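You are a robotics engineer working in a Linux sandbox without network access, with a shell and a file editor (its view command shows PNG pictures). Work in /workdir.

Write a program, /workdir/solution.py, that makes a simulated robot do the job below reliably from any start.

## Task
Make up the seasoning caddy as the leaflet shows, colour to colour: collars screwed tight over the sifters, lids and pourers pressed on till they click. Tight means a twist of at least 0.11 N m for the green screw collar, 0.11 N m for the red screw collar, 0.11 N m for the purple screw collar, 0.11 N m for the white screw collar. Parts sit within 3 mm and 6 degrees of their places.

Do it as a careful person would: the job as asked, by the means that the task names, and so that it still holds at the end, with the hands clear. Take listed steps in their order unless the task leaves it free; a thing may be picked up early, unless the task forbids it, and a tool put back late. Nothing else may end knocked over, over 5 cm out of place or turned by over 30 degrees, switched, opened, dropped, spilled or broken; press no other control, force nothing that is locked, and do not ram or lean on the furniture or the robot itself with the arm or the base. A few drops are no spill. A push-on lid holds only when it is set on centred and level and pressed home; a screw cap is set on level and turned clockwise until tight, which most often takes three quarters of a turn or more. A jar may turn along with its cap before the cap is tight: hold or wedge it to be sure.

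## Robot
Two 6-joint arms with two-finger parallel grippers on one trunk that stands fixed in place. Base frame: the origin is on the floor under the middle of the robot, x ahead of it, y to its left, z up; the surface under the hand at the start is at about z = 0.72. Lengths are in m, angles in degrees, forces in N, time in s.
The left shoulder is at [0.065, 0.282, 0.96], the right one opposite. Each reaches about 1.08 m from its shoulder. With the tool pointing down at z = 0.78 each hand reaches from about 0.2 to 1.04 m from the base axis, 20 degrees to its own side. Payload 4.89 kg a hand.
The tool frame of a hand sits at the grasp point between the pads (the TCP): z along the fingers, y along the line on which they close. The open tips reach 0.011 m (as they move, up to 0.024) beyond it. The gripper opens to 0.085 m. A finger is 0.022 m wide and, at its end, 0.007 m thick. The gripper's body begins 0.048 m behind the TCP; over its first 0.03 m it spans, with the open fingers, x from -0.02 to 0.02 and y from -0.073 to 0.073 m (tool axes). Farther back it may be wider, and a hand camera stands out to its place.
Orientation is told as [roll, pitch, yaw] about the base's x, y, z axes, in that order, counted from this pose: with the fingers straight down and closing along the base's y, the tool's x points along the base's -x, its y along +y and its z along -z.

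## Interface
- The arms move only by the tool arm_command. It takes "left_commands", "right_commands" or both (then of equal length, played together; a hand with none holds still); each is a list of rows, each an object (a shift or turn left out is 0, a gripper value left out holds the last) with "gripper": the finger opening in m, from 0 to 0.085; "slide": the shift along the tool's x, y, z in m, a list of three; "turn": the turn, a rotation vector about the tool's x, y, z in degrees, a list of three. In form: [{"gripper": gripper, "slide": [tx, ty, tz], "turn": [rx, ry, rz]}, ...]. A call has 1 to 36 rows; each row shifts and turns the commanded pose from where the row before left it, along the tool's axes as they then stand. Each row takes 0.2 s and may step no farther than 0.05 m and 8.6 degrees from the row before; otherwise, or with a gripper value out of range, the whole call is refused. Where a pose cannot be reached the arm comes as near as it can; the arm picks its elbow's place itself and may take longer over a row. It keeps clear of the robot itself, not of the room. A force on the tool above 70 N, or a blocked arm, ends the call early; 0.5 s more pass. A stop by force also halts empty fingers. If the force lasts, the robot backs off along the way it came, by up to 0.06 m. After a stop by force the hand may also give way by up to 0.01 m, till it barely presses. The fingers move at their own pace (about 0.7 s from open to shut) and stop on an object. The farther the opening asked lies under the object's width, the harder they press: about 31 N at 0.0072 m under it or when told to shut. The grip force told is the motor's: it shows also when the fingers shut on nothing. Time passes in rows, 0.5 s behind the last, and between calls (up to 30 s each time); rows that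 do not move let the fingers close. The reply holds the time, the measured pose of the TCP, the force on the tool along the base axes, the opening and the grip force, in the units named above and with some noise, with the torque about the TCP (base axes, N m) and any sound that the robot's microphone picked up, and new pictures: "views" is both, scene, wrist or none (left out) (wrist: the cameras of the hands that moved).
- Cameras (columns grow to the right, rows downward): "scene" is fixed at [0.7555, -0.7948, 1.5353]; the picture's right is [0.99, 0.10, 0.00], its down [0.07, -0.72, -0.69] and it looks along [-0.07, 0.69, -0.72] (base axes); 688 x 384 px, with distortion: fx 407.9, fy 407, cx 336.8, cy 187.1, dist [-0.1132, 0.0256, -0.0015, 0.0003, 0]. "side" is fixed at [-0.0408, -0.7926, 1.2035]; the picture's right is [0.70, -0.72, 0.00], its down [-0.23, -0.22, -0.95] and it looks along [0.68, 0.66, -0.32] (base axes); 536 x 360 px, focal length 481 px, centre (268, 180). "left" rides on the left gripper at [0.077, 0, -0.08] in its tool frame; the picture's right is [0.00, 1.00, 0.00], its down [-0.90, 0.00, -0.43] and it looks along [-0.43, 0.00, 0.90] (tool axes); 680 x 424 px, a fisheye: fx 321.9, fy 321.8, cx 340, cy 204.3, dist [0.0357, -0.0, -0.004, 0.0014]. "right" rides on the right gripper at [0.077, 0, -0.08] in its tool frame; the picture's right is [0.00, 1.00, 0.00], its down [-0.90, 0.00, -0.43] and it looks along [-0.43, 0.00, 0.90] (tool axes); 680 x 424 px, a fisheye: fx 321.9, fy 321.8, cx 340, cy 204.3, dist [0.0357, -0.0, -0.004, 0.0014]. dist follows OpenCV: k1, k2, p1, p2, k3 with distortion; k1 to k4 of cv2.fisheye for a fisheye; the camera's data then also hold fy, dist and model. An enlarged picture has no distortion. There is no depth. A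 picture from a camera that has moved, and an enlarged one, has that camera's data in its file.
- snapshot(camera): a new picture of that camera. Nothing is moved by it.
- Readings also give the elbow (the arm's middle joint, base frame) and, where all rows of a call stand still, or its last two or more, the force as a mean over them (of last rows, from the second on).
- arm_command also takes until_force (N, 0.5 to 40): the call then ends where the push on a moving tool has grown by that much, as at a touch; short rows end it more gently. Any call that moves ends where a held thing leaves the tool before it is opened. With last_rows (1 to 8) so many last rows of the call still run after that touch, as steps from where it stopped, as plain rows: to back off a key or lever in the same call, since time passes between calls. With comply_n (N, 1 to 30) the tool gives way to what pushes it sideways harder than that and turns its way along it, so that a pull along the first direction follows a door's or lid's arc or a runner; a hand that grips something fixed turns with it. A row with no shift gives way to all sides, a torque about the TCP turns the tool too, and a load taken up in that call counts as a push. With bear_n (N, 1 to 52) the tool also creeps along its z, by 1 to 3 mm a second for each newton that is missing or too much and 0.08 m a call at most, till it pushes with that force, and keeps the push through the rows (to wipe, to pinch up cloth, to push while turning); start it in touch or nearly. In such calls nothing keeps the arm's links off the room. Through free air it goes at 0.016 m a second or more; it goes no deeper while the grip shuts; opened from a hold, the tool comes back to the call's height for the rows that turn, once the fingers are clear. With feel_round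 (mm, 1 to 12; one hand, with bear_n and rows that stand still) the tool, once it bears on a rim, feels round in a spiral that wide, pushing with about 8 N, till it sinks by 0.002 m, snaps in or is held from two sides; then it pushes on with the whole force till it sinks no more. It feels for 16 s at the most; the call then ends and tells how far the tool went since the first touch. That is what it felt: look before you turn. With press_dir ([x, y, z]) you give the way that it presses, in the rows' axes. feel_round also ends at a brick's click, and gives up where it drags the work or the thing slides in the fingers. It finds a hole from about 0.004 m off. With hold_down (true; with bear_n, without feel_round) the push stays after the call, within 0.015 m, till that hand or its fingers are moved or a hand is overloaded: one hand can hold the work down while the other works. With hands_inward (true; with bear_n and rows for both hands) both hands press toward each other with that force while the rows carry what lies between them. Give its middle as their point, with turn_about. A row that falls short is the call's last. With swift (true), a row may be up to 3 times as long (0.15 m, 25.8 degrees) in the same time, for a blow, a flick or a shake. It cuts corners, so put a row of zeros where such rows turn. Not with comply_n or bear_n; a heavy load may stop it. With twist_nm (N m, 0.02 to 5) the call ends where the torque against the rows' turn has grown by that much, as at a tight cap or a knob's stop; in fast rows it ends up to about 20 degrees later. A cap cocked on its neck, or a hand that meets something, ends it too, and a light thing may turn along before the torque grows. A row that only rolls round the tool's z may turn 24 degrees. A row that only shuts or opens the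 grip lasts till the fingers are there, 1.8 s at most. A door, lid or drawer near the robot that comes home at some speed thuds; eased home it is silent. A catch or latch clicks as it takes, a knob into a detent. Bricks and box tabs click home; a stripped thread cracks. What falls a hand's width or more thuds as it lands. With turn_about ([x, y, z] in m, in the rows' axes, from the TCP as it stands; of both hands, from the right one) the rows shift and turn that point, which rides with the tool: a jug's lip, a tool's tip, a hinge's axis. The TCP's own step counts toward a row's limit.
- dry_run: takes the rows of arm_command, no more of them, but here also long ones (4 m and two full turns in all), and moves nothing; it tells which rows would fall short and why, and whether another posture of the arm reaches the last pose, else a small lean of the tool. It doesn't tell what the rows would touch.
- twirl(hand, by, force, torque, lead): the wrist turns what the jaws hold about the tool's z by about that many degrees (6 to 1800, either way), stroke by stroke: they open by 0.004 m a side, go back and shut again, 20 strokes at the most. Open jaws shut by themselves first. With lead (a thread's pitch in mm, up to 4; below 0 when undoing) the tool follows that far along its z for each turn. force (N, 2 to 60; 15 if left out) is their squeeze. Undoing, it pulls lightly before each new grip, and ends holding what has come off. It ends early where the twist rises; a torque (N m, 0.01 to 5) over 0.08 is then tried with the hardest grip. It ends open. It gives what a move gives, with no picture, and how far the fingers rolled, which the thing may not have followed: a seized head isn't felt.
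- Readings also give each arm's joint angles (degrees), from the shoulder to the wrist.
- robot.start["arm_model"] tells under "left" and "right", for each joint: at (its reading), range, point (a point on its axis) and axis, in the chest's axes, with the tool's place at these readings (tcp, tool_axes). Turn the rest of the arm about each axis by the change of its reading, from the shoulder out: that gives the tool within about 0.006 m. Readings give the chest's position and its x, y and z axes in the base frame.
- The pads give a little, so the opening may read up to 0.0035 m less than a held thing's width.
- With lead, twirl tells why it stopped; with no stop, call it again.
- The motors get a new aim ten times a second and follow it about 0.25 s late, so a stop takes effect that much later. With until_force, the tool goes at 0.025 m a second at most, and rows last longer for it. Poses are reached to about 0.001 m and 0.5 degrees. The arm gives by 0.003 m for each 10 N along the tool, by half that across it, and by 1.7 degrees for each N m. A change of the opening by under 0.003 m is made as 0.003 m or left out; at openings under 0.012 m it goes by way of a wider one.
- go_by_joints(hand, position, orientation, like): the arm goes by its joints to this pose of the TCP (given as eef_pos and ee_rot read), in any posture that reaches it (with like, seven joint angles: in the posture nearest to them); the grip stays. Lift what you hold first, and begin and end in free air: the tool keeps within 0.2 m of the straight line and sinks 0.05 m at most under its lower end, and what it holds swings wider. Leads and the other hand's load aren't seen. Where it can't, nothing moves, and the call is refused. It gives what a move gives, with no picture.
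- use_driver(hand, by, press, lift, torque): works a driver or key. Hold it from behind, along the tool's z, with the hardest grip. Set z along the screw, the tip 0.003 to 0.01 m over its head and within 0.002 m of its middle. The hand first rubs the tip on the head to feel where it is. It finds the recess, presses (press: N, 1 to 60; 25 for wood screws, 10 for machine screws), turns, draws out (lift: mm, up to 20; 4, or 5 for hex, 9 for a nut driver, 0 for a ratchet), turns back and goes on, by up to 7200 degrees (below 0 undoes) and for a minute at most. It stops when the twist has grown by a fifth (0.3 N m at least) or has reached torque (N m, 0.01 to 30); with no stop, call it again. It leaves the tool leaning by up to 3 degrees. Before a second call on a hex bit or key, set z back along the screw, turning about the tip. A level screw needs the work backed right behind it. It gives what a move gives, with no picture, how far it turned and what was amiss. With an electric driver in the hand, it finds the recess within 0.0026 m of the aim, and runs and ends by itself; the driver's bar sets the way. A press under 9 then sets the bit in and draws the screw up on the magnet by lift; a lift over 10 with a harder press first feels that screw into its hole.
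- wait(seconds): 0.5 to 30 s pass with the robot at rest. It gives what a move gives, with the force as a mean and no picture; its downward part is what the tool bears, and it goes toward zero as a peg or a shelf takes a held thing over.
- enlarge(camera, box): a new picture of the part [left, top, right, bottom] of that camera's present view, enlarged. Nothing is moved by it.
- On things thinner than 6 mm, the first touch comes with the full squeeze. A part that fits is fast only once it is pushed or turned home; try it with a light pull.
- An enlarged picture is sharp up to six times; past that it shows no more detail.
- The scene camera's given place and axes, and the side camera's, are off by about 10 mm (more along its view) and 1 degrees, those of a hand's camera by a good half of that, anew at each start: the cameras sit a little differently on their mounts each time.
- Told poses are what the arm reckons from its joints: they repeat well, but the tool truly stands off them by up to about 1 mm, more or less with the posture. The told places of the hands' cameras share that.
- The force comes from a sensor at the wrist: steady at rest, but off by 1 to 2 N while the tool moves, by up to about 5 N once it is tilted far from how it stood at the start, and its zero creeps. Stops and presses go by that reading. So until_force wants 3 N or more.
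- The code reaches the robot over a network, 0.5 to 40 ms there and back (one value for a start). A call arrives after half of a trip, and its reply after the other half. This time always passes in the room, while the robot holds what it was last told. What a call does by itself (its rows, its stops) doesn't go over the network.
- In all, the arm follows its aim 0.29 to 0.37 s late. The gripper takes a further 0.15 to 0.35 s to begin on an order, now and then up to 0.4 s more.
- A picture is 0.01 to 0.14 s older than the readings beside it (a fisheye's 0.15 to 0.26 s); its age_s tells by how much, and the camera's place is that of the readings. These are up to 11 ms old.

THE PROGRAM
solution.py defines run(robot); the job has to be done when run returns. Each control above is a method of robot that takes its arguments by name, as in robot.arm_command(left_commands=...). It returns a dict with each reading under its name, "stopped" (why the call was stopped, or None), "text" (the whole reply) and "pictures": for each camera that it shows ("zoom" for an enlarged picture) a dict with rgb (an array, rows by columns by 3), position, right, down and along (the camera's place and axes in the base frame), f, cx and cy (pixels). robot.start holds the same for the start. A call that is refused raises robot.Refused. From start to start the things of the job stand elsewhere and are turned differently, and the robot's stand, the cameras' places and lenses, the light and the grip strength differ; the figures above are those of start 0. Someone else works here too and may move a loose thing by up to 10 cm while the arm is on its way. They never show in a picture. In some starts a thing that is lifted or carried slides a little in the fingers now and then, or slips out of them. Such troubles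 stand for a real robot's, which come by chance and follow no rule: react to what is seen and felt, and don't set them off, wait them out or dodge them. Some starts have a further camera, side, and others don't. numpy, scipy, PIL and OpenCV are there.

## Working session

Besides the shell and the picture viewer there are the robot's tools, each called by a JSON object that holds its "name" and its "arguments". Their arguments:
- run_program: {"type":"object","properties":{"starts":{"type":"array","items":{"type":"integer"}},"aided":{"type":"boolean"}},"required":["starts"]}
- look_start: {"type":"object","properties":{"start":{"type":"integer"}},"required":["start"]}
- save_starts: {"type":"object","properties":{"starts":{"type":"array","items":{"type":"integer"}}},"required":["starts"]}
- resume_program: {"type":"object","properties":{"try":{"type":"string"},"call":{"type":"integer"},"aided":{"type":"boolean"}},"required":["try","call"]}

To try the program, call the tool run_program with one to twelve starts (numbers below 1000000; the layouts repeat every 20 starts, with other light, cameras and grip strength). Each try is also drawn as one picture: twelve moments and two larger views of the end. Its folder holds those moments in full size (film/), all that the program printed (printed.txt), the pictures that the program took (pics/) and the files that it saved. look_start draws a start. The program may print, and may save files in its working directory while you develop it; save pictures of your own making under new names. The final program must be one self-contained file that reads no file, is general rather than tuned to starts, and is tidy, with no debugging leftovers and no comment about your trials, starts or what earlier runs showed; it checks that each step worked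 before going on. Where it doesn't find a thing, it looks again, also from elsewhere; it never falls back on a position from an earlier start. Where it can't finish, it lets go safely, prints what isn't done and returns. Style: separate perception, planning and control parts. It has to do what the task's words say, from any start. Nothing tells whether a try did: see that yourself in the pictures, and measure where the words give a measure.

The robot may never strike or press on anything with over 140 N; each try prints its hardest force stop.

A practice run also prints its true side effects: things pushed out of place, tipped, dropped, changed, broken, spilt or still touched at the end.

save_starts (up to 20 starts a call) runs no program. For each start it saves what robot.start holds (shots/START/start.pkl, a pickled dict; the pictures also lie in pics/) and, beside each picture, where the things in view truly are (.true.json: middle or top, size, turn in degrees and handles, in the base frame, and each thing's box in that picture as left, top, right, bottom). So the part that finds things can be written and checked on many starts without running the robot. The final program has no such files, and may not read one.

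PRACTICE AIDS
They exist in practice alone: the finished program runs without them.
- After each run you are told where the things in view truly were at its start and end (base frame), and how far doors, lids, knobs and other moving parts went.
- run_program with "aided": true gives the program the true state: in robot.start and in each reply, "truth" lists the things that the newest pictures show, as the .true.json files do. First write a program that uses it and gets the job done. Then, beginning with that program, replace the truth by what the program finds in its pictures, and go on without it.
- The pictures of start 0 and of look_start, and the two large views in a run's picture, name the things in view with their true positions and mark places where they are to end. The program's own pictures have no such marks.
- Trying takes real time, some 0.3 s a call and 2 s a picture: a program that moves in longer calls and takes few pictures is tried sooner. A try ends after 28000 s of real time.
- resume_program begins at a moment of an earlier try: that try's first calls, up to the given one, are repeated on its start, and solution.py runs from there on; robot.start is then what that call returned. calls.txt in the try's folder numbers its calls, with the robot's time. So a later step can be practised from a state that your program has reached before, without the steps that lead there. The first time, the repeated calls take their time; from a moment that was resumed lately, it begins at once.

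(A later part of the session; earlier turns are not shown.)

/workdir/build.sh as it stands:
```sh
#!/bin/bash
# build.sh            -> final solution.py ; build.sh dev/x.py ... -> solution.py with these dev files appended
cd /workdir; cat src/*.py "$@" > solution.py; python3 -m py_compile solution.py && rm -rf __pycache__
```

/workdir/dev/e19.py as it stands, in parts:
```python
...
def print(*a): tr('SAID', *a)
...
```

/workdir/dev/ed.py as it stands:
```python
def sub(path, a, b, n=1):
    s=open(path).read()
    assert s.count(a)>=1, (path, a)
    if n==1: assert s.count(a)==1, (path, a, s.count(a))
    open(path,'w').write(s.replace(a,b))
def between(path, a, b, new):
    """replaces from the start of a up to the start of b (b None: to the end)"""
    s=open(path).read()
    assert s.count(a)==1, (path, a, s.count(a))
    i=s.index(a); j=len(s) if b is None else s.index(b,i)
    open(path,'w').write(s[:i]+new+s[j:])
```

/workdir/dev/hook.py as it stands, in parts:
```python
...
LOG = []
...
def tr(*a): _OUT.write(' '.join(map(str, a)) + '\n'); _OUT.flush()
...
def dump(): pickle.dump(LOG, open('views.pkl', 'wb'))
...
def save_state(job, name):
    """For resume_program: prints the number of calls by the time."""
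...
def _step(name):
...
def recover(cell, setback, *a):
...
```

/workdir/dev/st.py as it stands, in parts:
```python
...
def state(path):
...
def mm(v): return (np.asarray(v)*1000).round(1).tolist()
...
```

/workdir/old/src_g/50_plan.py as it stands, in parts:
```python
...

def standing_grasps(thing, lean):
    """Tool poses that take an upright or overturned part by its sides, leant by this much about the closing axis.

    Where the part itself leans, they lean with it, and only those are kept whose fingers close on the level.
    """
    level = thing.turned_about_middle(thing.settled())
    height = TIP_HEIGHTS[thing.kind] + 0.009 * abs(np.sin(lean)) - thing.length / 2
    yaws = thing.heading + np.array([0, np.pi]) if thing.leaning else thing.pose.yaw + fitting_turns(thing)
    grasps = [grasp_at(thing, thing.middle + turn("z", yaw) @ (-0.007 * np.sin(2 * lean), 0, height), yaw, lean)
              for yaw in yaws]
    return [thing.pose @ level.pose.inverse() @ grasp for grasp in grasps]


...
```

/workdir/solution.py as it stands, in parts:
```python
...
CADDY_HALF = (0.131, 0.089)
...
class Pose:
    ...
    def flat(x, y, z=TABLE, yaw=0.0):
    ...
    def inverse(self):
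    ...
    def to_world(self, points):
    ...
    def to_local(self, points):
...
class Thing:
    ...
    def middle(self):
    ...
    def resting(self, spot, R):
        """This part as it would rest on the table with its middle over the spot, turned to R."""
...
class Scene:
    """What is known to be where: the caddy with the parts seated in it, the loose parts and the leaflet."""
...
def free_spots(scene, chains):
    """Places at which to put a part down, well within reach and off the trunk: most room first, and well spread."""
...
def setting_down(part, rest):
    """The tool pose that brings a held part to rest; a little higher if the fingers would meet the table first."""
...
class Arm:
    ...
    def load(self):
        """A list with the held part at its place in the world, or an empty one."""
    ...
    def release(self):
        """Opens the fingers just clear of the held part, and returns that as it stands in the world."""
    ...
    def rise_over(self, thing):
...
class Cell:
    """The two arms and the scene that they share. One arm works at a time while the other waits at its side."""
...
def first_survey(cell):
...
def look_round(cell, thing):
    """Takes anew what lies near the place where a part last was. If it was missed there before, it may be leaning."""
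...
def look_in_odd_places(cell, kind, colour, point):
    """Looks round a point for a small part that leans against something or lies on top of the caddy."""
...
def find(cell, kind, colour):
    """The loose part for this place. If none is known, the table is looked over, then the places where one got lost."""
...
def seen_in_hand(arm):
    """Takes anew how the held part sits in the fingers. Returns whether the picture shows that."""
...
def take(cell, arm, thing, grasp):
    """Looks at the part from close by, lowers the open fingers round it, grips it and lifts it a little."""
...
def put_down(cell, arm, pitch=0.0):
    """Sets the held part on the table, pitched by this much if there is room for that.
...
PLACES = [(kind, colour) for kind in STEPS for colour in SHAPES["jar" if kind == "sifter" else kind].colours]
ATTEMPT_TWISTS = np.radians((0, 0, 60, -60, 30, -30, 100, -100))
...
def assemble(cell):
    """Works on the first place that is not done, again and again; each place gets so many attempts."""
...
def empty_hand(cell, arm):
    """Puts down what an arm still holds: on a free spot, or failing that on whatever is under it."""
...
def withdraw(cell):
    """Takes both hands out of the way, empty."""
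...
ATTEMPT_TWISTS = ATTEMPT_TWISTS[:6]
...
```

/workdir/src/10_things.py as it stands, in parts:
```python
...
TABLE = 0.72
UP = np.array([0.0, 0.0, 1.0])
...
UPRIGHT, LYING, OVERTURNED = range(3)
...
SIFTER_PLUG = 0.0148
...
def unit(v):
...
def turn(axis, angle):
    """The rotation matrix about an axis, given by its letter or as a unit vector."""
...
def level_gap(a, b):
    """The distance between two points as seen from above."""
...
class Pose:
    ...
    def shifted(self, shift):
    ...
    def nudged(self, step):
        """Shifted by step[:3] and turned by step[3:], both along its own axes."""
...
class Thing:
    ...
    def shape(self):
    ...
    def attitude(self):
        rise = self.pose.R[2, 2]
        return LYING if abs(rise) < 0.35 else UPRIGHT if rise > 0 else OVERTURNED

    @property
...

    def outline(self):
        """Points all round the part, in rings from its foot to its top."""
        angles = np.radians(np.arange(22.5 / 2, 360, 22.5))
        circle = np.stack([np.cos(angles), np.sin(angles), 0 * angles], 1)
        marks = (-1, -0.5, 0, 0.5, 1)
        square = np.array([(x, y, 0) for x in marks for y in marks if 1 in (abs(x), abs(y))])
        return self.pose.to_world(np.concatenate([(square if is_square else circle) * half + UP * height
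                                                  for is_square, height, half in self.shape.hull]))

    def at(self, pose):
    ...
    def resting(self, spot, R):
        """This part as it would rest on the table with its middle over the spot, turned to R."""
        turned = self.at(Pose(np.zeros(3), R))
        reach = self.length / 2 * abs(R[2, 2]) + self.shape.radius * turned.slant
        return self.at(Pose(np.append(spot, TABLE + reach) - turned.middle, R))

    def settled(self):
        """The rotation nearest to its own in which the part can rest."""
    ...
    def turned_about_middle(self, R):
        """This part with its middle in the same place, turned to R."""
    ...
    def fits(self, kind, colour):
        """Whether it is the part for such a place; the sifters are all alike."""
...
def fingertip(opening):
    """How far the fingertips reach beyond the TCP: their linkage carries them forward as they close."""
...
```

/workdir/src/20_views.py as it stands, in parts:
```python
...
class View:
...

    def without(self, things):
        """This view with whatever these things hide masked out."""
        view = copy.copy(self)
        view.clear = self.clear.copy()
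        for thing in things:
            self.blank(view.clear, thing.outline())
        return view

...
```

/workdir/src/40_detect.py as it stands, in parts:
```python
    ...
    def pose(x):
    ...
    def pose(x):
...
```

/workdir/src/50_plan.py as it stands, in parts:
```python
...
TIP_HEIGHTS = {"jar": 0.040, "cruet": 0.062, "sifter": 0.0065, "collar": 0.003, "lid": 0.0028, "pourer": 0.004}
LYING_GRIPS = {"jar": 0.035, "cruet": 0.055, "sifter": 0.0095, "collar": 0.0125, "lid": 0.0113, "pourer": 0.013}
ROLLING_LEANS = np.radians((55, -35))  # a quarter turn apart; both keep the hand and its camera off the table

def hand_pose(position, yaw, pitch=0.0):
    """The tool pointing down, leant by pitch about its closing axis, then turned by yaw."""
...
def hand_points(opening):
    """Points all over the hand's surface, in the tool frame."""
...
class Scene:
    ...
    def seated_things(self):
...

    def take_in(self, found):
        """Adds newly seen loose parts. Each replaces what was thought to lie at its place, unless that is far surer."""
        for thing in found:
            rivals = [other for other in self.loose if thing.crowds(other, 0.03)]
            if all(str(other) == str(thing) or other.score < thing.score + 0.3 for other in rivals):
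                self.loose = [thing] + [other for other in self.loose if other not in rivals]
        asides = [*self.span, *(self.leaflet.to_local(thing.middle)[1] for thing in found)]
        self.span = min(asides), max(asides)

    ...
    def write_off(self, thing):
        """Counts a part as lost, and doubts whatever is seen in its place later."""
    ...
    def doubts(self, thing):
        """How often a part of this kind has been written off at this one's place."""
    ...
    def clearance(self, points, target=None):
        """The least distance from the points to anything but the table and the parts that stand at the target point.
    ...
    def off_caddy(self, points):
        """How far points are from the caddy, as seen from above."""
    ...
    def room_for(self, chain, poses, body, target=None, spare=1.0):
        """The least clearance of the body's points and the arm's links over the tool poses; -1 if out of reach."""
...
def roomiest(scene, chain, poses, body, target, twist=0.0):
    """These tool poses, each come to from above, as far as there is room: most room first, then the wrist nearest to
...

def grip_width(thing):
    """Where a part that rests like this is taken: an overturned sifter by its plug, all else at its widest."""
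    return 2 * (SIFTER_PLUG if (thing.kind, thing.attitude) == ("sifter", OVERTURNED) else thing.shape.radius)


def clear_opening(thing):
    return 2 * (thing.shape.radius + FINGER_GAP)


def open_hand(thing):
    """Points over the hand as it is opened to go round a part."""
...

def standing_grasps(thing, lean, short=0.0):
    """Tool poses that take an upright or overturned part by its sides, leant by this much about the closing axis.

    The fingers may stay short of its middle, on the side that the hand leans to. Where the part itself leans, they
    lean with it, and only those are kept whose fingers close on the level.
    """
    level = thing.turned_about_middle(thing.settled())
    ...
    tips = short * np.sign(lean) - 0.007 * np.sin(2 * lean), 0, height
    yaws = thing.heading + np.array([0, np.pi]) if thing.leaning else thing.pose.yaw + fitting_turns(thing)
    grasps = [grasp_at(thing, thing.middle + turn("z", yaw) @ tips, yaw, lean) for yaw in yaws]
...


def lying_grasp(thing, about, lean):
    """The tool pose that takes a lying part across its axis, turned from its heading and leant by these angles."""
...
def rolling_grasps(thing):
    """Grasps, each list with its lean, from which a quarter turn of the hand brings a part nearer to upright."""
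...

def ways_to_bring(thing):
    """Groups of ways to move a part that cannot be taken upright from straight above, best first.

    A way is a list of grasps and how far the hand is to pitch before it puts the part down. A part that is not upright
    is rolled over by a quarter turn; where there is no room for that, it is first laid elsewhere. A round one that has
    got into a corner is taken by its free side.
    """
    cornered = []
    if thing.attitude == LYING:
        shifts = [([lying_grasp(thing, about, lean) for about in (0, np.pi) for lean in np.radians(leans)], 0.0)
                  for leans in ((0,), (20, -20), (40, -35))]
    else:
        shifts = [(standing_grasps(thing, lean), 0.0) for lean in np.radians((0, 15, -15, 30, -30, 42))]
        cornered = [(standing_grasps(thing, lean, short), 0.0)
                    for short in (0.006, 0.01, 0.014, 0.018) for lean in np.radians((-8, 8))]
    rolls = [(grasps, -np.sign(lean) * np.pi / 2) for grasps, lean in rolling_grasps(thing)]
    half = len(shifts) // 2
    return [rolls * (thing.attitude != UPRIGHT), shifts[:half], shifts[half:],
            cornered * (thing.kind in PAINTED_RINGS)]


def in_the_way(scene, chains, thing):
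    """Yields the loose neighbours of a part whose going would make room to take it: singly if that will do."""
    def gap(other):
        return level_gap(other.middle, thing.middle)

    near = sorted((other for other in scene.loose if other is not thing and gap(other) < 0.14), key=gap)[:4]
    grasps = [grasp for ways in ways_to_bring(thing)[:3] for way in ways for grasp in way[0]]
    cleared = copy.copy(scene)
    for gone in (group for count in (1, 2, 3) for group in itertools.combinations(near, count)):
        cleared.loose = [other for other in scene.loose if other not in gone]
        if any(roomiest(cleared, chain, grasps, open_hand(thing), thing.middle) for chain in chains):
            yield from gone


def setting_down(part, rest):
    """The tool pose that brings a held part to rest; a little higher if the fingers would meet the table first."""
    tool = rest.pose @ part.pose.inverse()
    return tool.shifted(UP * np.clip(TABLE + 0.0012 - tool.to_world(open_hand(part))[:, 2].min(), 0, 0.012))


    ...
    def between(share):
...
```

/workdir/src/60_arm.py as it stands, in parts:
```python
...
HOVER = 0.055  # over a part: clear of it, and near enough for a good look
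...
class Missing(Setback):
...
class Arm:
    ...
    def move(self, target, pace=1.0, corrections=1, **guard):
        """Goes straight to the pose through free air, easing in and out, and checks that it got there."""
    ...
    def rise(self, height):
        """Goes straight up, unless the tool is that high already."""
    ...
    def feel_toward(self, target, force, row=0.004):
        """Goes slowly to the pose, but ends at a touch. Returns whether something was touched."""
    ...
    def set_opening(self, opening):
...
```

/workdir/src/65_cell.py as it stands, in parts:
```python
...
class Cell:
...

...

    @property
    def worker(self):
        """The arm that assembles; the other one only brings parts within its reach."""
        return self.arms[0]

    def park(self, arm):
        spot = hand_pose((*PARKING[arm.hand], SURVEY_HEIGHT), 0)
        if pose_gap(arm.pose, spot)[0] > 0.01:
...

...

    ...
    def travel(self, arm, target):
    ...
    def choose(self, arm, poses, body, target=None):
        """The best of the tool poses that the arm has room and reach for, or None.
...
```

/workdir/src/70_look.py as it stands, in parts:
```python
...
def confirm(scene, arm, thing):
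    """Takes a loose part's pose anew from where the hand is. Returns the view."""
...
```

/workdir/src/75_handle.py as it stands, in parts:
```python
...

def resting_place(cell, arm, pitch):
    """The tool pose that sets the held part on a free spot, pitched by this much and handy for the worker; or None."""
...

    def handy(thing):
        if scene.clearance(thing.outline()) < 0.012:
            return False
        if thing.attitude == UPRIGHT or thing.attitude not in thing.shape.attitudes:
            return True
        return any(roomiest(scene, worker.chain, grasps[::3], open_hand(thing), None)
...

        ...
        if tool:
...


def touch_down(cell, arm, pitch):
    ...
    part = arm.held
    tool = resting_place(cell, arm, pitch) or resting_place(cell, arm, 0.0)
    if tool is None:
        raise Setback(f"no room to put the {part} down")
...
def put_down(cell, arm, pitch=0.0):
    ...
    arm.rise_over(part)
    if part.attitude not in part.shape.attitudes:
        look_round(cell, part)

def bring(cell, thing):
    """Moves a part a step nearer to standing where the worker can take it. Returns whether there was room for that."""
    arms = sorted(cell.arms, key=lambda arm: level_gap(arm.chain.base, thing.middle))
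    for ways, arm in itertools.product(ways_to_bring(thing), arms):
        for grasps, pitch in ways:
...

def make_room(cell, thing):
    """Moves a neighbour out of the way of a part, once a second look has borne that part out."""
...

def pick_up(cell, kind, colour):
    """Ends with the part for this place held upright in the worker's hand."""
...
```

View /workdir/v/a.png

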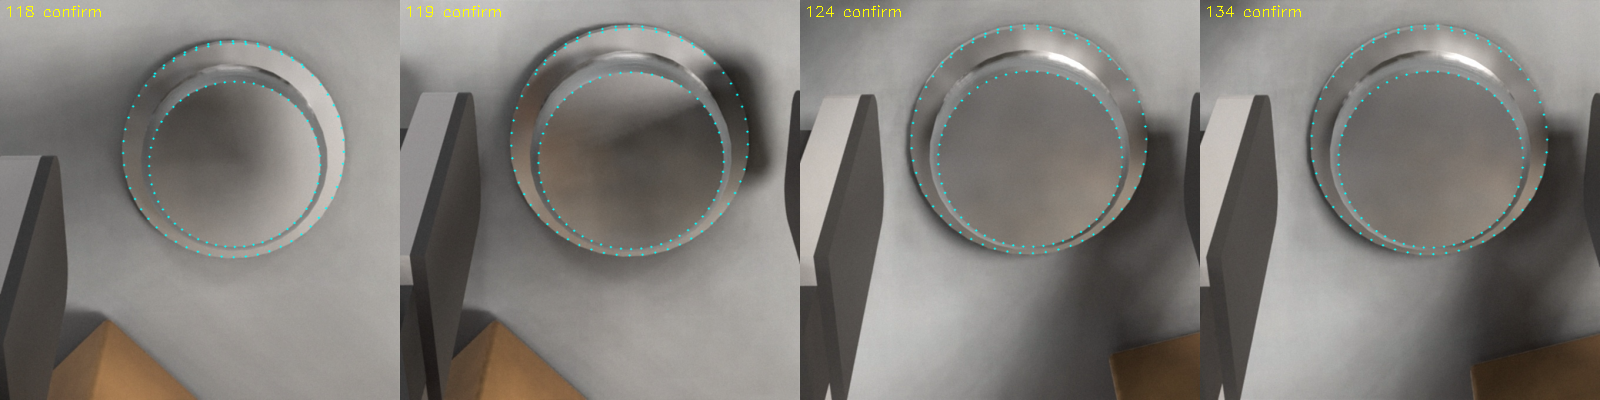

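```bash
cd /workdir; export PYTHONPATH=$PYTHONPATH:dev; cp -r src old/src_g2; python3 - <<'E'
from ed import *
P='src/50_plan.py'
sub('src/10_things.py','''        return LYING if abs(rise) < 0.35 else UPRIGHT if rise > 0 else OVERTURNED
''','''        return UPRIGHT if rise > 0.35 else OVERTURNED if rise < -0.35 and OVERTURNED in self.shape.attitudes else LYING
''')
sub('src/10_things.py','''    def outline(self):
''','''    @property
    def half_height(self):
        """From its middle to its lowest or highest point, not counting a spout."""
        return self.length / 2 * abs(self.pose.R[2, 2]) + self.shape.radius * self.slant

    def outline(self):
''')
sub('src/10_things.py','''        reach = self.length / 2 * abs(R[2, 2]) + self.shape.radius * turned.slant
        return self.at(Pose(np.append(spot, TABLE + reach) - turned.middle, R))
''','''        return self.at(Pose(np.append(spot, TABLE + turned.half_height) - turned.middle, R))
''')
sub(P,'''ROLLING_LEANS =''','''DRAGGING_OPENING = 0.014
ROLLING_LEANS =''')
between(P,'def grip_width(thing):','def clear_opening','''def taken_by_plug(thing):
    return (thing.kind, thing.attitude) == ("sifter", OVERTURNED)


def grip_width(thing):
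    """Where a part that rests like this is taken: an overturned sifter by its plug, all else at its widest."""
    return 2 * (SIFTER_PLUG if taken_by_plug(thing) else thing.shape.radius)


''')
between(P,'def standing_grasps(','    yaws = thing.heading + np.array','''def standing_grasps(thing, lean):
    """Tool poses that take an upright or overturned part by its sides, leant by this much about the closing axis.

    Where the part itself leans, they lean with it, and only those are kept whose fingers close on the level.
    """
    level, aslant = thing.turned_about_middle(thing.settled()), abs(np.sin(lean))
    height = 0.0042 + 0.0115 * aslant if taken_by_plug(thing) else TIP_HEIGHTS[thing.kind] + 0.009 * aslant
    tips = -0.007 * np.sin(2 * lean), 0, height - thing.length / 2
''')
between(P,'def ways_to_bring(','def setting_down','''def ways_to_bring(thing):
    """Groups of ways to move a part that cannot be taken upright from straight above, best first.

    A way is a list of grasps and how far the hand is to pitch before it puts the part down. A part that is not upright
    is rolled over by a quarter turn; where there is no room for that, it is first laid elsewhere.
    """
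    if thing.attitude == LYING:
        shifts = [([lying_grasp(thing, about, lean) for about in (0, np.pi) for lean in np.radians(leans)], 0.0)
                  for leans in ((0,), (20, -20), (40, -35))]
    else:
        shifts = [(standing_grasps(thing, lean), 0.0) for lean in np.radians((0, 15, -15, 30, -30, 42))]
    rolls = [(grasps, -np.sign(lean) * np.pi / 2) for grasps, lean in rolling_grasps(thing)]
    half = len(shifts) // 2
    return [rolls * (thing.attitude != UPRIGHT), shifts[:half], shifts[half:]]


def room_to_take(scene, chains, thing):
    """Whether one of the arms has room for some way to move a part."""
    ways = itertools.product(itertools.chain(*ways_to_bring(thing)), chains)
    return any(roomiest(scene, chain, grasps, open_hand(thing), thing.middle) for (grasps, _), chain in ways)


def in_the_way(scene, chains, thing):
    """Yields the loose neighbours of a part whose going would make room to take it: singly if that will do."""
    def gap(other):
        return level_gap(other.middle, thing.middle)

    near = sorted((other for other in scene.loose if other is not thing and gap(other) < 0.14), key=gap)[:4]
    for gone in (group for count in (1, 2, 3) for group in itertools.combinations(near, count)):
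        if room_to_take(scene.without(gone), chains, thing):
            yield from gone


def ways_out(scene, chain, thing):
    """Yields level shifts, short ones first, that slide a part past its neighbours to where it can be taken."""
    rest = scene.without([thing])
    outline = thing.outline()
    flanks = outline[outline[:, 2] > outline[:, 2].min() + 0.004]
    least = min(rest.clearance(flanks), 0.002) - 0.001
    on_caddy = not scene.off_caddy(thing.middle)
    for length, angle in itertools.product((0.016, 0.03, 0.05, 0.08), np.radians(np.arange(0, 360, 15))):
        shift = length * turn("z", scene.caddy.yaw + angle)[:, 0]
        if on_caddy and scene.off_caddy(thing.middle + 1.1 * shift):
            continue
        clear = all(rest.clearance(flanks + share * shift) > least for share in np.linspace(0.125, 1, 8))
        if clear and room_to_take(rest, [chain], thing.at(thing.pose.shifted(0.8 * shift))):
            yield shift


def dragging_poses(scene, chain, thing, shift):
    """Tool poses with the fingertips on a part's top, from which the hand has room to go by this shift."""
    top = thing.middle + UP * (thing.half_height + fingertip(DRAGGING_OPENING))
    poses = [hand_pose(top, scene.caddy.yaw + angle) for angle in np.radians(np.arange(0, 360, 15))]
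    body = hand_points(DRAGGING_OPENING)
    return [pose for pose in poses
            if scene.room_for(chain, [pose.shifted(shift / 2), pose.shifted(shift)], body, thing.middle) > 0.002]


''')
sub(P,'''    def take_in(self, found):''','''    def without(self, things):
        """The scene as it would be with these loose parts gone."""
        scene = copy.copy(self)
        scene.loose = [thing for thing in self.loose if thing not in things]
        return scene

    def take_in(self, found):''')
H='src/75_handle.py'
between(H,'def resting_place(','    def handy(thing):','''def resting_place(cell, arm, attitude):
    """The tool pose that sets the held part on a free spot in this attitude, handy for the worker; or None."""
    scene, part, worker = cell.scene, arm.held, cell.worker

''')
sub(H,'''        if thing.attitude == UPRIGHT or thing.attitude not in thing.shape.attitudes:
''','''        if thing.attitude == UPRIGHT or thing.attitude not in thing.shape.attitudes or thing.leaning:
''')
sub(H,'''    tool = resting_place(cell, arm, pitch) or resting_place(cell, arm, 0.0)
''','''    pitched, as_held = (part.at(arm.pose.nudged((0, 0, 0, 0, angle, 0)) @ part.pose) for angle in (pitch, 0))
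    tool = (resting_place(cell, arm, pitched.settled()) or resting_place(cell, arm, as_held.settled())
            or resting_place(cell, arm, as_held.pose.R))
''')
sub(H,'''    if part.attitude not in part.shape.attitudes:
        look_round''','''    if part.attitude not in part.shape.attitudes or part.leaning:
        look_round''')
sub(H,'''    arms = sorted(cell.arms, key=lambda arm: level_gap(arm.chain.base, thing.middle))
    for ways, arm in itertools.product(ways_to_bring(thing), arms):''','''    for ways, arm in itertools.product(ways_to_bring(thing), cell.nearest_first(thing.middle)):''')
between(H,'def make_room(','def pick_up(','''def drag(cell, arm, thing, tool, shift):
    """Presses the fingertips lightly on a part's top, slides it along and looks where it has got to."""
    grip = tool.p - thing.middle
    arm.set_opening(DRAGGING_OPENING)
    cell.travel(arm, tool.shifted(UP * HOVER))
    confirm(cell.scene, arm, thing)
    tool = Pose(thing.middle + grip, tool.R)
    arm.move(tool.shifted(UP * 0.02))
    arm.feel_toward(tool.shifted(-UP * 0.005), 4, row=0.002)
    arm.feel_toward(arm.aim.shifted(-UP * 0.002), 12)
    pressed = arm.aim
    arm.feel_toward(pressed.shifted(shift), 12, row=0.003)
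    thing.pose = thing.pose.shifted((arm.aim.p - pressed.p) * (1, 1, 0))
    arm.rise(tool.p[2] + HOVER)
    confirm(cell.scene, arm, thing)


def draw_out(cell, thing):
    """Drags a part out of a corner in which the fingers do not go round it. Returns whether there was room for that."""
    for arm in cell.nearest_first(thing.middle):
        for shift in itertools.islice(ways_out(cell.scene, arm.chain, thing), 6):
            poses = dragging_poses(cell.scene, arm.chain, thing, shift)
            tool = cell.choose(arm, poses, hand_points(DRAGGING_OPENING), thing.middle)
            if tool:
                drag(cell, arm, thing, tool, shift)
                return True
    return False


def make_room(cell, thing):
    """Gets room round a part that a second look has borne out, by moving a neighbour or else the part itself."""
    scene = cell.scene
    if not scene.doubts(thing):
        raise Missing(thing)
    for other in in_the_way(scene, [arm.chain for arm in cell.arms], thing):
        if bring(cell, other):
            return
        if other.score < 0.85:  # never seen clearly, and in a place where a part could hardly be
            scene.write_off(other)
            return
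    standing_bottle = thing.shape.square and thing.attitude == UPRIGHT
    if standing_bottle or not draw_out(cell, thing):
        raise Missing(thing)


''')
sub('src/65_cell.py','''    def park(self, arm):''','''    def nearest_first(self, point):
        return sorted(self.arms, key=lambda arm: level_gap(arm.chain.base, point))

    def park(self, arm):''')
E
cat > dev/t49.py <<'E'
from st import *
for r,f in (('15','pourer_yellow'),('19','sifter_green'),('7','pourer_brown'),('18','jar_purple'),('18','pourer_brown'),('7','sifter_green'),('4','sifter_green')):
    sc,ch=state(f'runs/039_start{r}/f_{f}.pkl'); k,c=f.split('_'); t=[t for t in sc.loose if t.fits(k,c)][0]
    t0=time.time(); print(r,t,'room',room_to_take(sc,ch.values(),t),'in way',[str(o) for o in itertools.islice(in_the_way(sc,list(ch.values()),t),4)],round(time.time()-t0,1))
    for h,c in ch.items():
        t0=time.time()
        for s in itertools.islice(ways_out(sc,c,t),3):
            P=dragging_poses(sc,c,t,s); print('    ',h,mm(s),len(P),len(roomiest(sc,c,P,hand_points(DRAGGING_OPENING),t.middle)),round(time.time()-t0,1))
        print('    done',h,round(time.time()-t0,1))
E
python3 dev/t49.py
```

```text
15 yellow pourer room False in way ['brown cruet'] 0.2
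     right [25.0, -43.3, 0.0] 4 0 1.8
     right [35.3, -35.4, 0.0] 10 0 2.1
     right [43.3, -25.0, 0.0] 22 0 2.5
    done right 2.5
    done left 1.1
19 sifter room True in way ['yellow cruet'] 1.7
     right [-0.0, -16.0, 0.0] 0 0 1.0
     right [4.1, -15.5, 0.0] 0 0 2.1
     right [-4.1, 15.5, 0.0] 0 0 26.6
    done right 26.6
     left [-0.0, -16.0, 0.0] 0 0 1.7
     left [4.1, -15.5, 0.0] 0 0 2.9
     left [8.0, -13.9, 0.0] 0 0 4.2
    done left 4.2
7 brown pourer room False in way [] 0.2
     right [-12.9, 9.5, 0.0] 9 7 0.5
     right [-14.9, 5.9, 0.0] 10 7 0.7
     right [-15.9, 1.8, 0.0] 10 7 0.9
    done right 0.9
    done left 4.0
18 purple jar room False in way [] 1.5
    done right 0.8
    done left 0.5
18 brown pourer room False in way ['purple jar'] 0.3
     right [-0.2, 80.0, 0.0] 20 3 7.3
     right [-20.9, 77.2, 0.0] 10 3 7.6
    done right 7.8
     left [-0.2, 80.0, 0.0] 20 3 4.4
     left [-20.9, 77.2, 0.0] 11 4 4.8
    done left 5.1
7 sifter room False in way [] 3.8
    done right 8.2
    done left 7.9
4 sifter room False in way [] 3.4
     right [14.3, 26.4, 0.0] 0 0 7.6
     right [7.0, 29.2, 0.0] 0 0 8.0
     right [-0.8, 30.0, 0.0] 0 0 8.5
    done right 8.5
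     left [14.3, 26.4, 0.0] 0 0 7.1
     left [7.0, 29.2, 0.0] 0 0 7.6
     left [-0.8, 30.0, 0.0] 0 0 8.0
    done left 8.0
```

```bash
cd /workdir; export PYTHONPATH=$PYTHONPATH:dev; cat > dev/t50.py <<'E'
from t47 import *
sc,ch=state('runs/039_start7/f_sifter_green.pkl'); t=[t for t in sc.loose if t.kind=='sifter'][0]
print([(str(x),mm(x.middle-t.middle)) for x in sc.loose+sc.seated_things() if level_gap(x.middle,t.middle)<0.15])
rest=sc.without([t]); o=t.outline(); fl=o[o[:,2]>o[:,2].min()+0.004]; print(mm(rest.clearance(fl)))
for d in (0,8,13,16,20):
    s=-d*1e-3*sc.caddy.R[:,0]; m=t.at(t.pose.shifted(s)); print(d,mm(rest.clearance(fl+s)),ways(rest,ch,m))
E
python3 dev/t50.py
```

```text
[('sifter', [0.0, 0.0, 0.0]), ('purple collar', [38.6, 134.8, -32.5]), ('purple jar', [41.6, 29.2, 9.5]), ('green jar', [11.8, -47.4, 9.5]), ('sifter', [41.6, 28.9, 50.0])]
-0.6
0 -0.6 [(1, [-1, -1]), (1, [-3, -3]), (1, [-3, -3]), (2, [-9, -9]), (2, [-9, -9]), (2, [-10, -11])]
8 2.8 [(1, [-2, -2]), (1, [-3, -3]), (1, [-3, -3]), (2, [-6, -6]), (2, [-6, -6]), (2, [-6, -6])]
13 6.3 [(1, [-2, -2]), (1, [0, 0]), (1, [0, 0]), (2, [-1, -1]), (2, [-1, -1]), (2, [-1, -1])]
16 8.0 [(1, [-1, -1]), (1, [3, 3]), (1, [3, 3]), (2, [2, 2]), (2, [2, 2]), (2, [2, 2])]
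20 8.0 [(1, [3, 3]), (1, [7, 7]), (1, [7, 7]), (2, [6, 6]), (2, [6, 6]), (2, [6, 6])]
```

```bash
cd /workdir; export PYTHONPATH=$PYTHONPATH:dev; python3 - <<'E'
from ed import *
P='src/50_plan.py'
between(P,'    on_caddy = not scene.off_caddy(thing.middle)','def setting_down','''    for length, angle in itertools.product((0.012, 0.018, 0.025, 0.035, 0.05, 0.08), np.radians(np.arange(0, 360, 30))):
        way = turn("z", scene.caddy.yaw + angle)[:, 0]
        clear = all(rest.clearance(flanks + gone * way) > least for gone in np.linspace(length / 8, length, 8))
        if clear and room_to_take(rest, [chain], thing.at(thing.pose.shifted((0.95 * length - 0.001) * way))):
            yield length * way


def dragging_poses(scene, chain, thing, shift):
    """Yields lists of tool poses with the fingertips on a part's top, from which the hand has room for this shift.

    On a flat top the fingertips may stand ahead of the middle, where there is more room.
    """
    top = thing.middle + UP * (thing.half_height + fingertip(DRAGGING_OPENING))
    body = hand_points(DRAGGING_OPENING)
    for ahead in (0,) if thing.attitude == LYING or thing.kind == "pourer" else (0, 0.009, 0.018):
        poses = [hand_pose(top + ahead * unit(shift), scene.caddy.yaw + angle)
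                 for angle in np.radians(np.arange(0, 360, 15))]
        yield [pose for pose in poses
               if scene.room_for(chain, [pose.shifted(shift / 2), pose.shifted(shift)], body, thing.middle) > 0.002]


''')
H='src/75_handle.py'
between(H,'''            poses = dragging_poses(''','''    return False


def make_room''','''            for poses in dragging_poses(cell.scene, arm.chain, thing, shift):
                tool = cell.choose(arm, poses, hand_points(DRAGGING_OPENING), thing.middle)
                if tool:
                    drag(cell, arm, thing, tool, shift)
                    return True
''')
E
cat > dev/t49.py <<'E'
from st import *
for r,f in (('7','pourer_brown'),('18','jar_purple'),('7','sifter_green'),('4','sifter_green')):
    sc,ch=state(f'runs/039_start{r}/f_{f}.pkl'); k,c=f.split('_'); t=[t for t in sc.loose if t.fits(k,c)][0]
    t0=time.time(); print(r,t,'room',room_to_take(sc,ch.values(),t),'in way',[str(o) for o in itertools.islice(in_the_way(sc,list(ch.values()),t),4)],round(time.time()-t0,1))
    if r=='18': sc=sc.without([o for o in sc.loose if o.kind=='pourer'])
    for h,c in list(ch.items())[:1]:
        t0=time.time()
        for s in itertools.islice(ways_out(sc,c,t),3):
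            print('    ',h,mm(sc.caddy.R.T@s),[(len(P),len(roomiest(sc,c,P,hand_points(DRAGGING_OPENING),t.middle))) for P in dragging_poses(sc,c,t,s)],round(time.time()-t0,1))
        print('    done',h,round(time.time()-t0,1))
E
python3 dev/t49.py
```

```text
7 brown pourer room False in way [] 0.2
     right [-12.0, -0.0, 0.0] [(9, 7)] 0.4
     right [-10.4, -6.0, 0.0] [(11, 7)] 0.6
     right [-6.0, -10.4, 0.0] [(11, 7)] 0.9
    done right 0.9
18 purple jar room False in way [] 1.5
     right [-6.0, -10.4, 0.0] [(22, 22)] 0.6
     right [0.0, -12.0, 0.0] [(22, 22)] 1.0
     right [6.0, -10.4, 0.0] [(22, 22)] 1.3
    done right 1.3
7 sifter room False in way [] 2.8
     right [-18.0, 0.0, 0.0] [(0, 0), (2, 0), (4, 2)] 5.1
     right [-21.7, 12.5, 0.0] [(0, 0), (2, 0), (4, 2)] 6.1
     right [-25.0, 0.0, 0.0] [(0, 0), (2, 0), (6, 2)] 6.8
    done right 6.8
4 sifter room False in way [] 3.0
     right [-18.0, 0.0, 0.0] [(0, 0), (2, 0), (2, 2)] 6.4
     right [-21.7, 12.5, 0.0] [(0, 0), (2, 0), (4, 0)] 7.3
     right [-25.0, 0.0, 0.0] [(0, 0), (2, 0), (6, 2)] 8.2
    done right 8.2
```

```bash
cd /workdir; export PYTHONPATH=$PYTHONPATH:dev; cat > dev/e20.py <<'E'
# parts pushed into corners, then fetched
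import random
RNG = random.Random(1); RES = []
_place_of = Scene.place_of
def place_of(self, kind, colour):
    try: return _place_of(self, kind, colour)
    except KeyError: return Pose.flat(5, 5)
Scene.place_of = place_of
_step('drag'); _step('make_room')
_print = print
def print(*a): tr('SAID', *a)
def fetch(cell, kind, colour, tag):
    setback = None; t0 = cell.worker.readings['time_s']
    for n, tw in enumerate(ATTEMPT_TWISTS[:6]):
        cell.twist = tw
        try:
            if setback: recover(cell, setback, kind, colour)
            if cell.worker.held is None: pick_up(cell, kind, colour)
            RES.append(f'{tag} ok/{n}'); tr('GOT', tag, n, cell.worker.readings['time_s'] - t0); cell.twist = 0; return True
        except Setback as t: setback = t; tr('SAID', t)
        except Stuck as t: tr('SAID', t); break
    RES.append(tag + ' FAILED'); tr('FAILED', tag); save_state(cell, 'f_' + tag); cell.twist = 0
    for arm in cell.arms: empty_hand(cell, arm)
def corner(cell, kind, colour, where):
    scene, arm = cell.scene, cell.worker; thing = find(cell, kind, colour)
    plain = lambda t: ways_to_bring(t)[1][0][0]
    g = cell.choose(arm, plain(thing), open_hand(thing), thing.middle)
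    if not g:
        bring(cell, thing); thing = find(cell, kind, colour)
        g = cell.choose(arm, plain(thing), open_hand(thing), thing.middle)
    if not g: return False
    take(cell, arm, thing, g); part = arm.held; R0 = arm.load()[0].settled()
    if where == 'leaflet': opts = [(scene.leaflet.to_world((-0.05, a, 0)), scene.leaflet.R[:, 0]) for a in np.arange(-0.19, 0.2, 0.02)]
    else: opts = [(scene.caddy.to_world((a, s * (CADDY_HALF[1] + 0.05), 0)), -s * scene.caddy.R[:, 1]) for a in np.arange(-0.1, 0.11, 0.02) for s in (1, -1)] + [(scene.caddy.to_world((s * (CADDY_HALF[0] + 0.05), a, 0)), -s * scene.caddy.R[:, 0]) for a in np.arange(-0.06, 0.07, 0.02) for s in (1, -1)]
    RNG.shuffle(opts)
    for spot, way in opts:
        if scene.clearance(np.array([spot + UP * 0.005])) < 0.04: continue
        a0 = np.arctan2(way[1], way[0]) - np.arctan2(R0[1, 2], R0[0, 2])
        angles = [a0 + s * np.pi / 2 + RNG.uniform(-0.3, 0.3) for s in (1, -1)] if kind == 'pourer' else np.arange(0, 6.2, 0.5)
        tool = cell.choose(arm, [setting_down(part, part.resting(spot[:2], turn('z', a) @ R0)) for a in angles], open_hand(part))
        if not tool: continue
        cell.travel(arm, tool.shifted(UP * 0.03)); arm.feel_toward(tool.shifted(-UP * 0.003), 4); p = arm.release(); p = p.resting(p.middle[:2], p.settled()); scene.take_in([p]); arm.rise_over(p)
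        shift = way * (0.05 - p.shape.radius - 0.003)
        for poses in dragging_poses(scene, arm.chain, p, shift):
            t = cell.choose(arm, poses, hand_points(DRAGGING_OPENING), p.middle)
            if t:
                try: drag(cell, arm, p, t, shift)
                except Missing: tr('SAID drag missing'); look_round(cell, p)
                break
        p = find(cell, kind, colour); tr('CORNERED', p, where, mm(scene.without([p]).clearance(p.outline())), mm(p.middle - spot), mm(shift)); return True
    put_down(cell, arm); return False
def overturn(cell):
    scene, arm = cell.scene, cell.worker
    for _ in range(5):
        if not fetch(cell, 'sifter', 'green', 'plain'): return
        RES.pop(); spot = free_spots(scene, {arm.chain})[0]
        tool = cell.choose(arm, [hand_pose((*spot, TABLE + 0.06), a, np.radians(72)) for a in np.arange(0, 6.2, 0.4)], arm.body())
        if not tool: put_down(cell, arm); return
        cell.travel(arm, tool); p = arm.release(); arm.rise(arm.pose.p[2] + 0.08); look_round(cell, p)
        over = [t for t in scene.loose if taken_by_plug(t)]
        if over: break
    else: return
    for lean in (15, 0, -15, 30):
        t = [t for t in scene.loose if taken_by_plug(t)][0]
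        g = cell.choose(arm, standing_grasps(t, np.radians(lean)), open_hand(t), t.middle)
        if not g: continue
        try: take(cell, arm, t, g); seen_in_hand(arm); put_down(cell, arm); RES.append(f'plug{lean} ok')
        except Setback as e: RES.append(f'plug{lean} FAILED'); tr('SAID', e); recover(cell, e, 'sifter', 'green')
    scene.loose = [t for t in scene.loose if t.kind != 'sifter' or taken_by_plug(t)]
    if fetch(cell, 'sifter', 'green', 'overturned'): put_down(cell, arm)
def mouth(cell, x):
    arm, scene = cell.worker, cell.scene; part = arm.held
    foot = scene.caddy.to_world((x, 0, 0.103))
    tool = cell.choose(arm, [Pose(foot, turn('z', a)) @ part.pose.inverse() for a in np.radians(np.arange(0, 360, 30))], open_hand(part))
    cell.travel(arm, tool); p = arm.release(); scene.write_off(p); tr('FALL', mm(scene.caddy.to_local(foot)), len(LOG)); arm.rise_over(p)
    look_in_odd_places(cell, 'sifter', 'green', p.middle)
    tr('LIES', [(t.attitude, mm(scene.caddy.to_local(t.middle))) for t in scene.loose if t.kind == 'sifter'])
def run(robot):
    try:
        cell = Cell(robot); first_survey(cell); RNG.seed(int(cell.scene.caddy.p[0] * 1e6 + cell.scene.caddy.p[1] * 1e6))
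        if RNG.random() < 0.5:
            for kind, colour, where in (('pourer', 'yellow', 'leaflet'), ('pourer', 'brown', 'caddy'), ('lid', 'red', 'leaflet')):
                try:
                    if corner(cell, kind, colour, where) and fetch(cell, kind, colour, kind + '_' + where): put_down(cell, cell.worker)
                except Setback as e:
                    RES.append('harness ' + str(e)[:40]); tr('SAID harness', e)
                    for arm in cell.arms: empty_hand(cell, arm)
            overturn(cell)
        else:
            PLACES[:] = [p for p in PLACES if p[0] == 'jar' or p[0] == 'sifter' and p[1] != 'green']
            assemble(cell); fetch(cell, 'sifter', 'green', 'plain')
            for x in (0.054, 0.111, -0.052):
                if not cell.worker.held: break
                mouth(cell, x); fetch(cell, 'sifter', 'green', f'mouth{int(x * 1000)}')
        withdraw(cell)
    except Exception: traceback.print_exc()
    _print(RES); dump()
E
./build.sh dev/hook.py dev/e20.py; python3 -c "
import solution as s; print(s.drag, s.fetch)"; rm -rf __pycache__; python3 -m pyflakes solution.py 2>/dev/null | head
```

```text
<function _step.<locals>.g at 0x7f4e75025800> <function fetch at 0x7f4e750259e0>
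```

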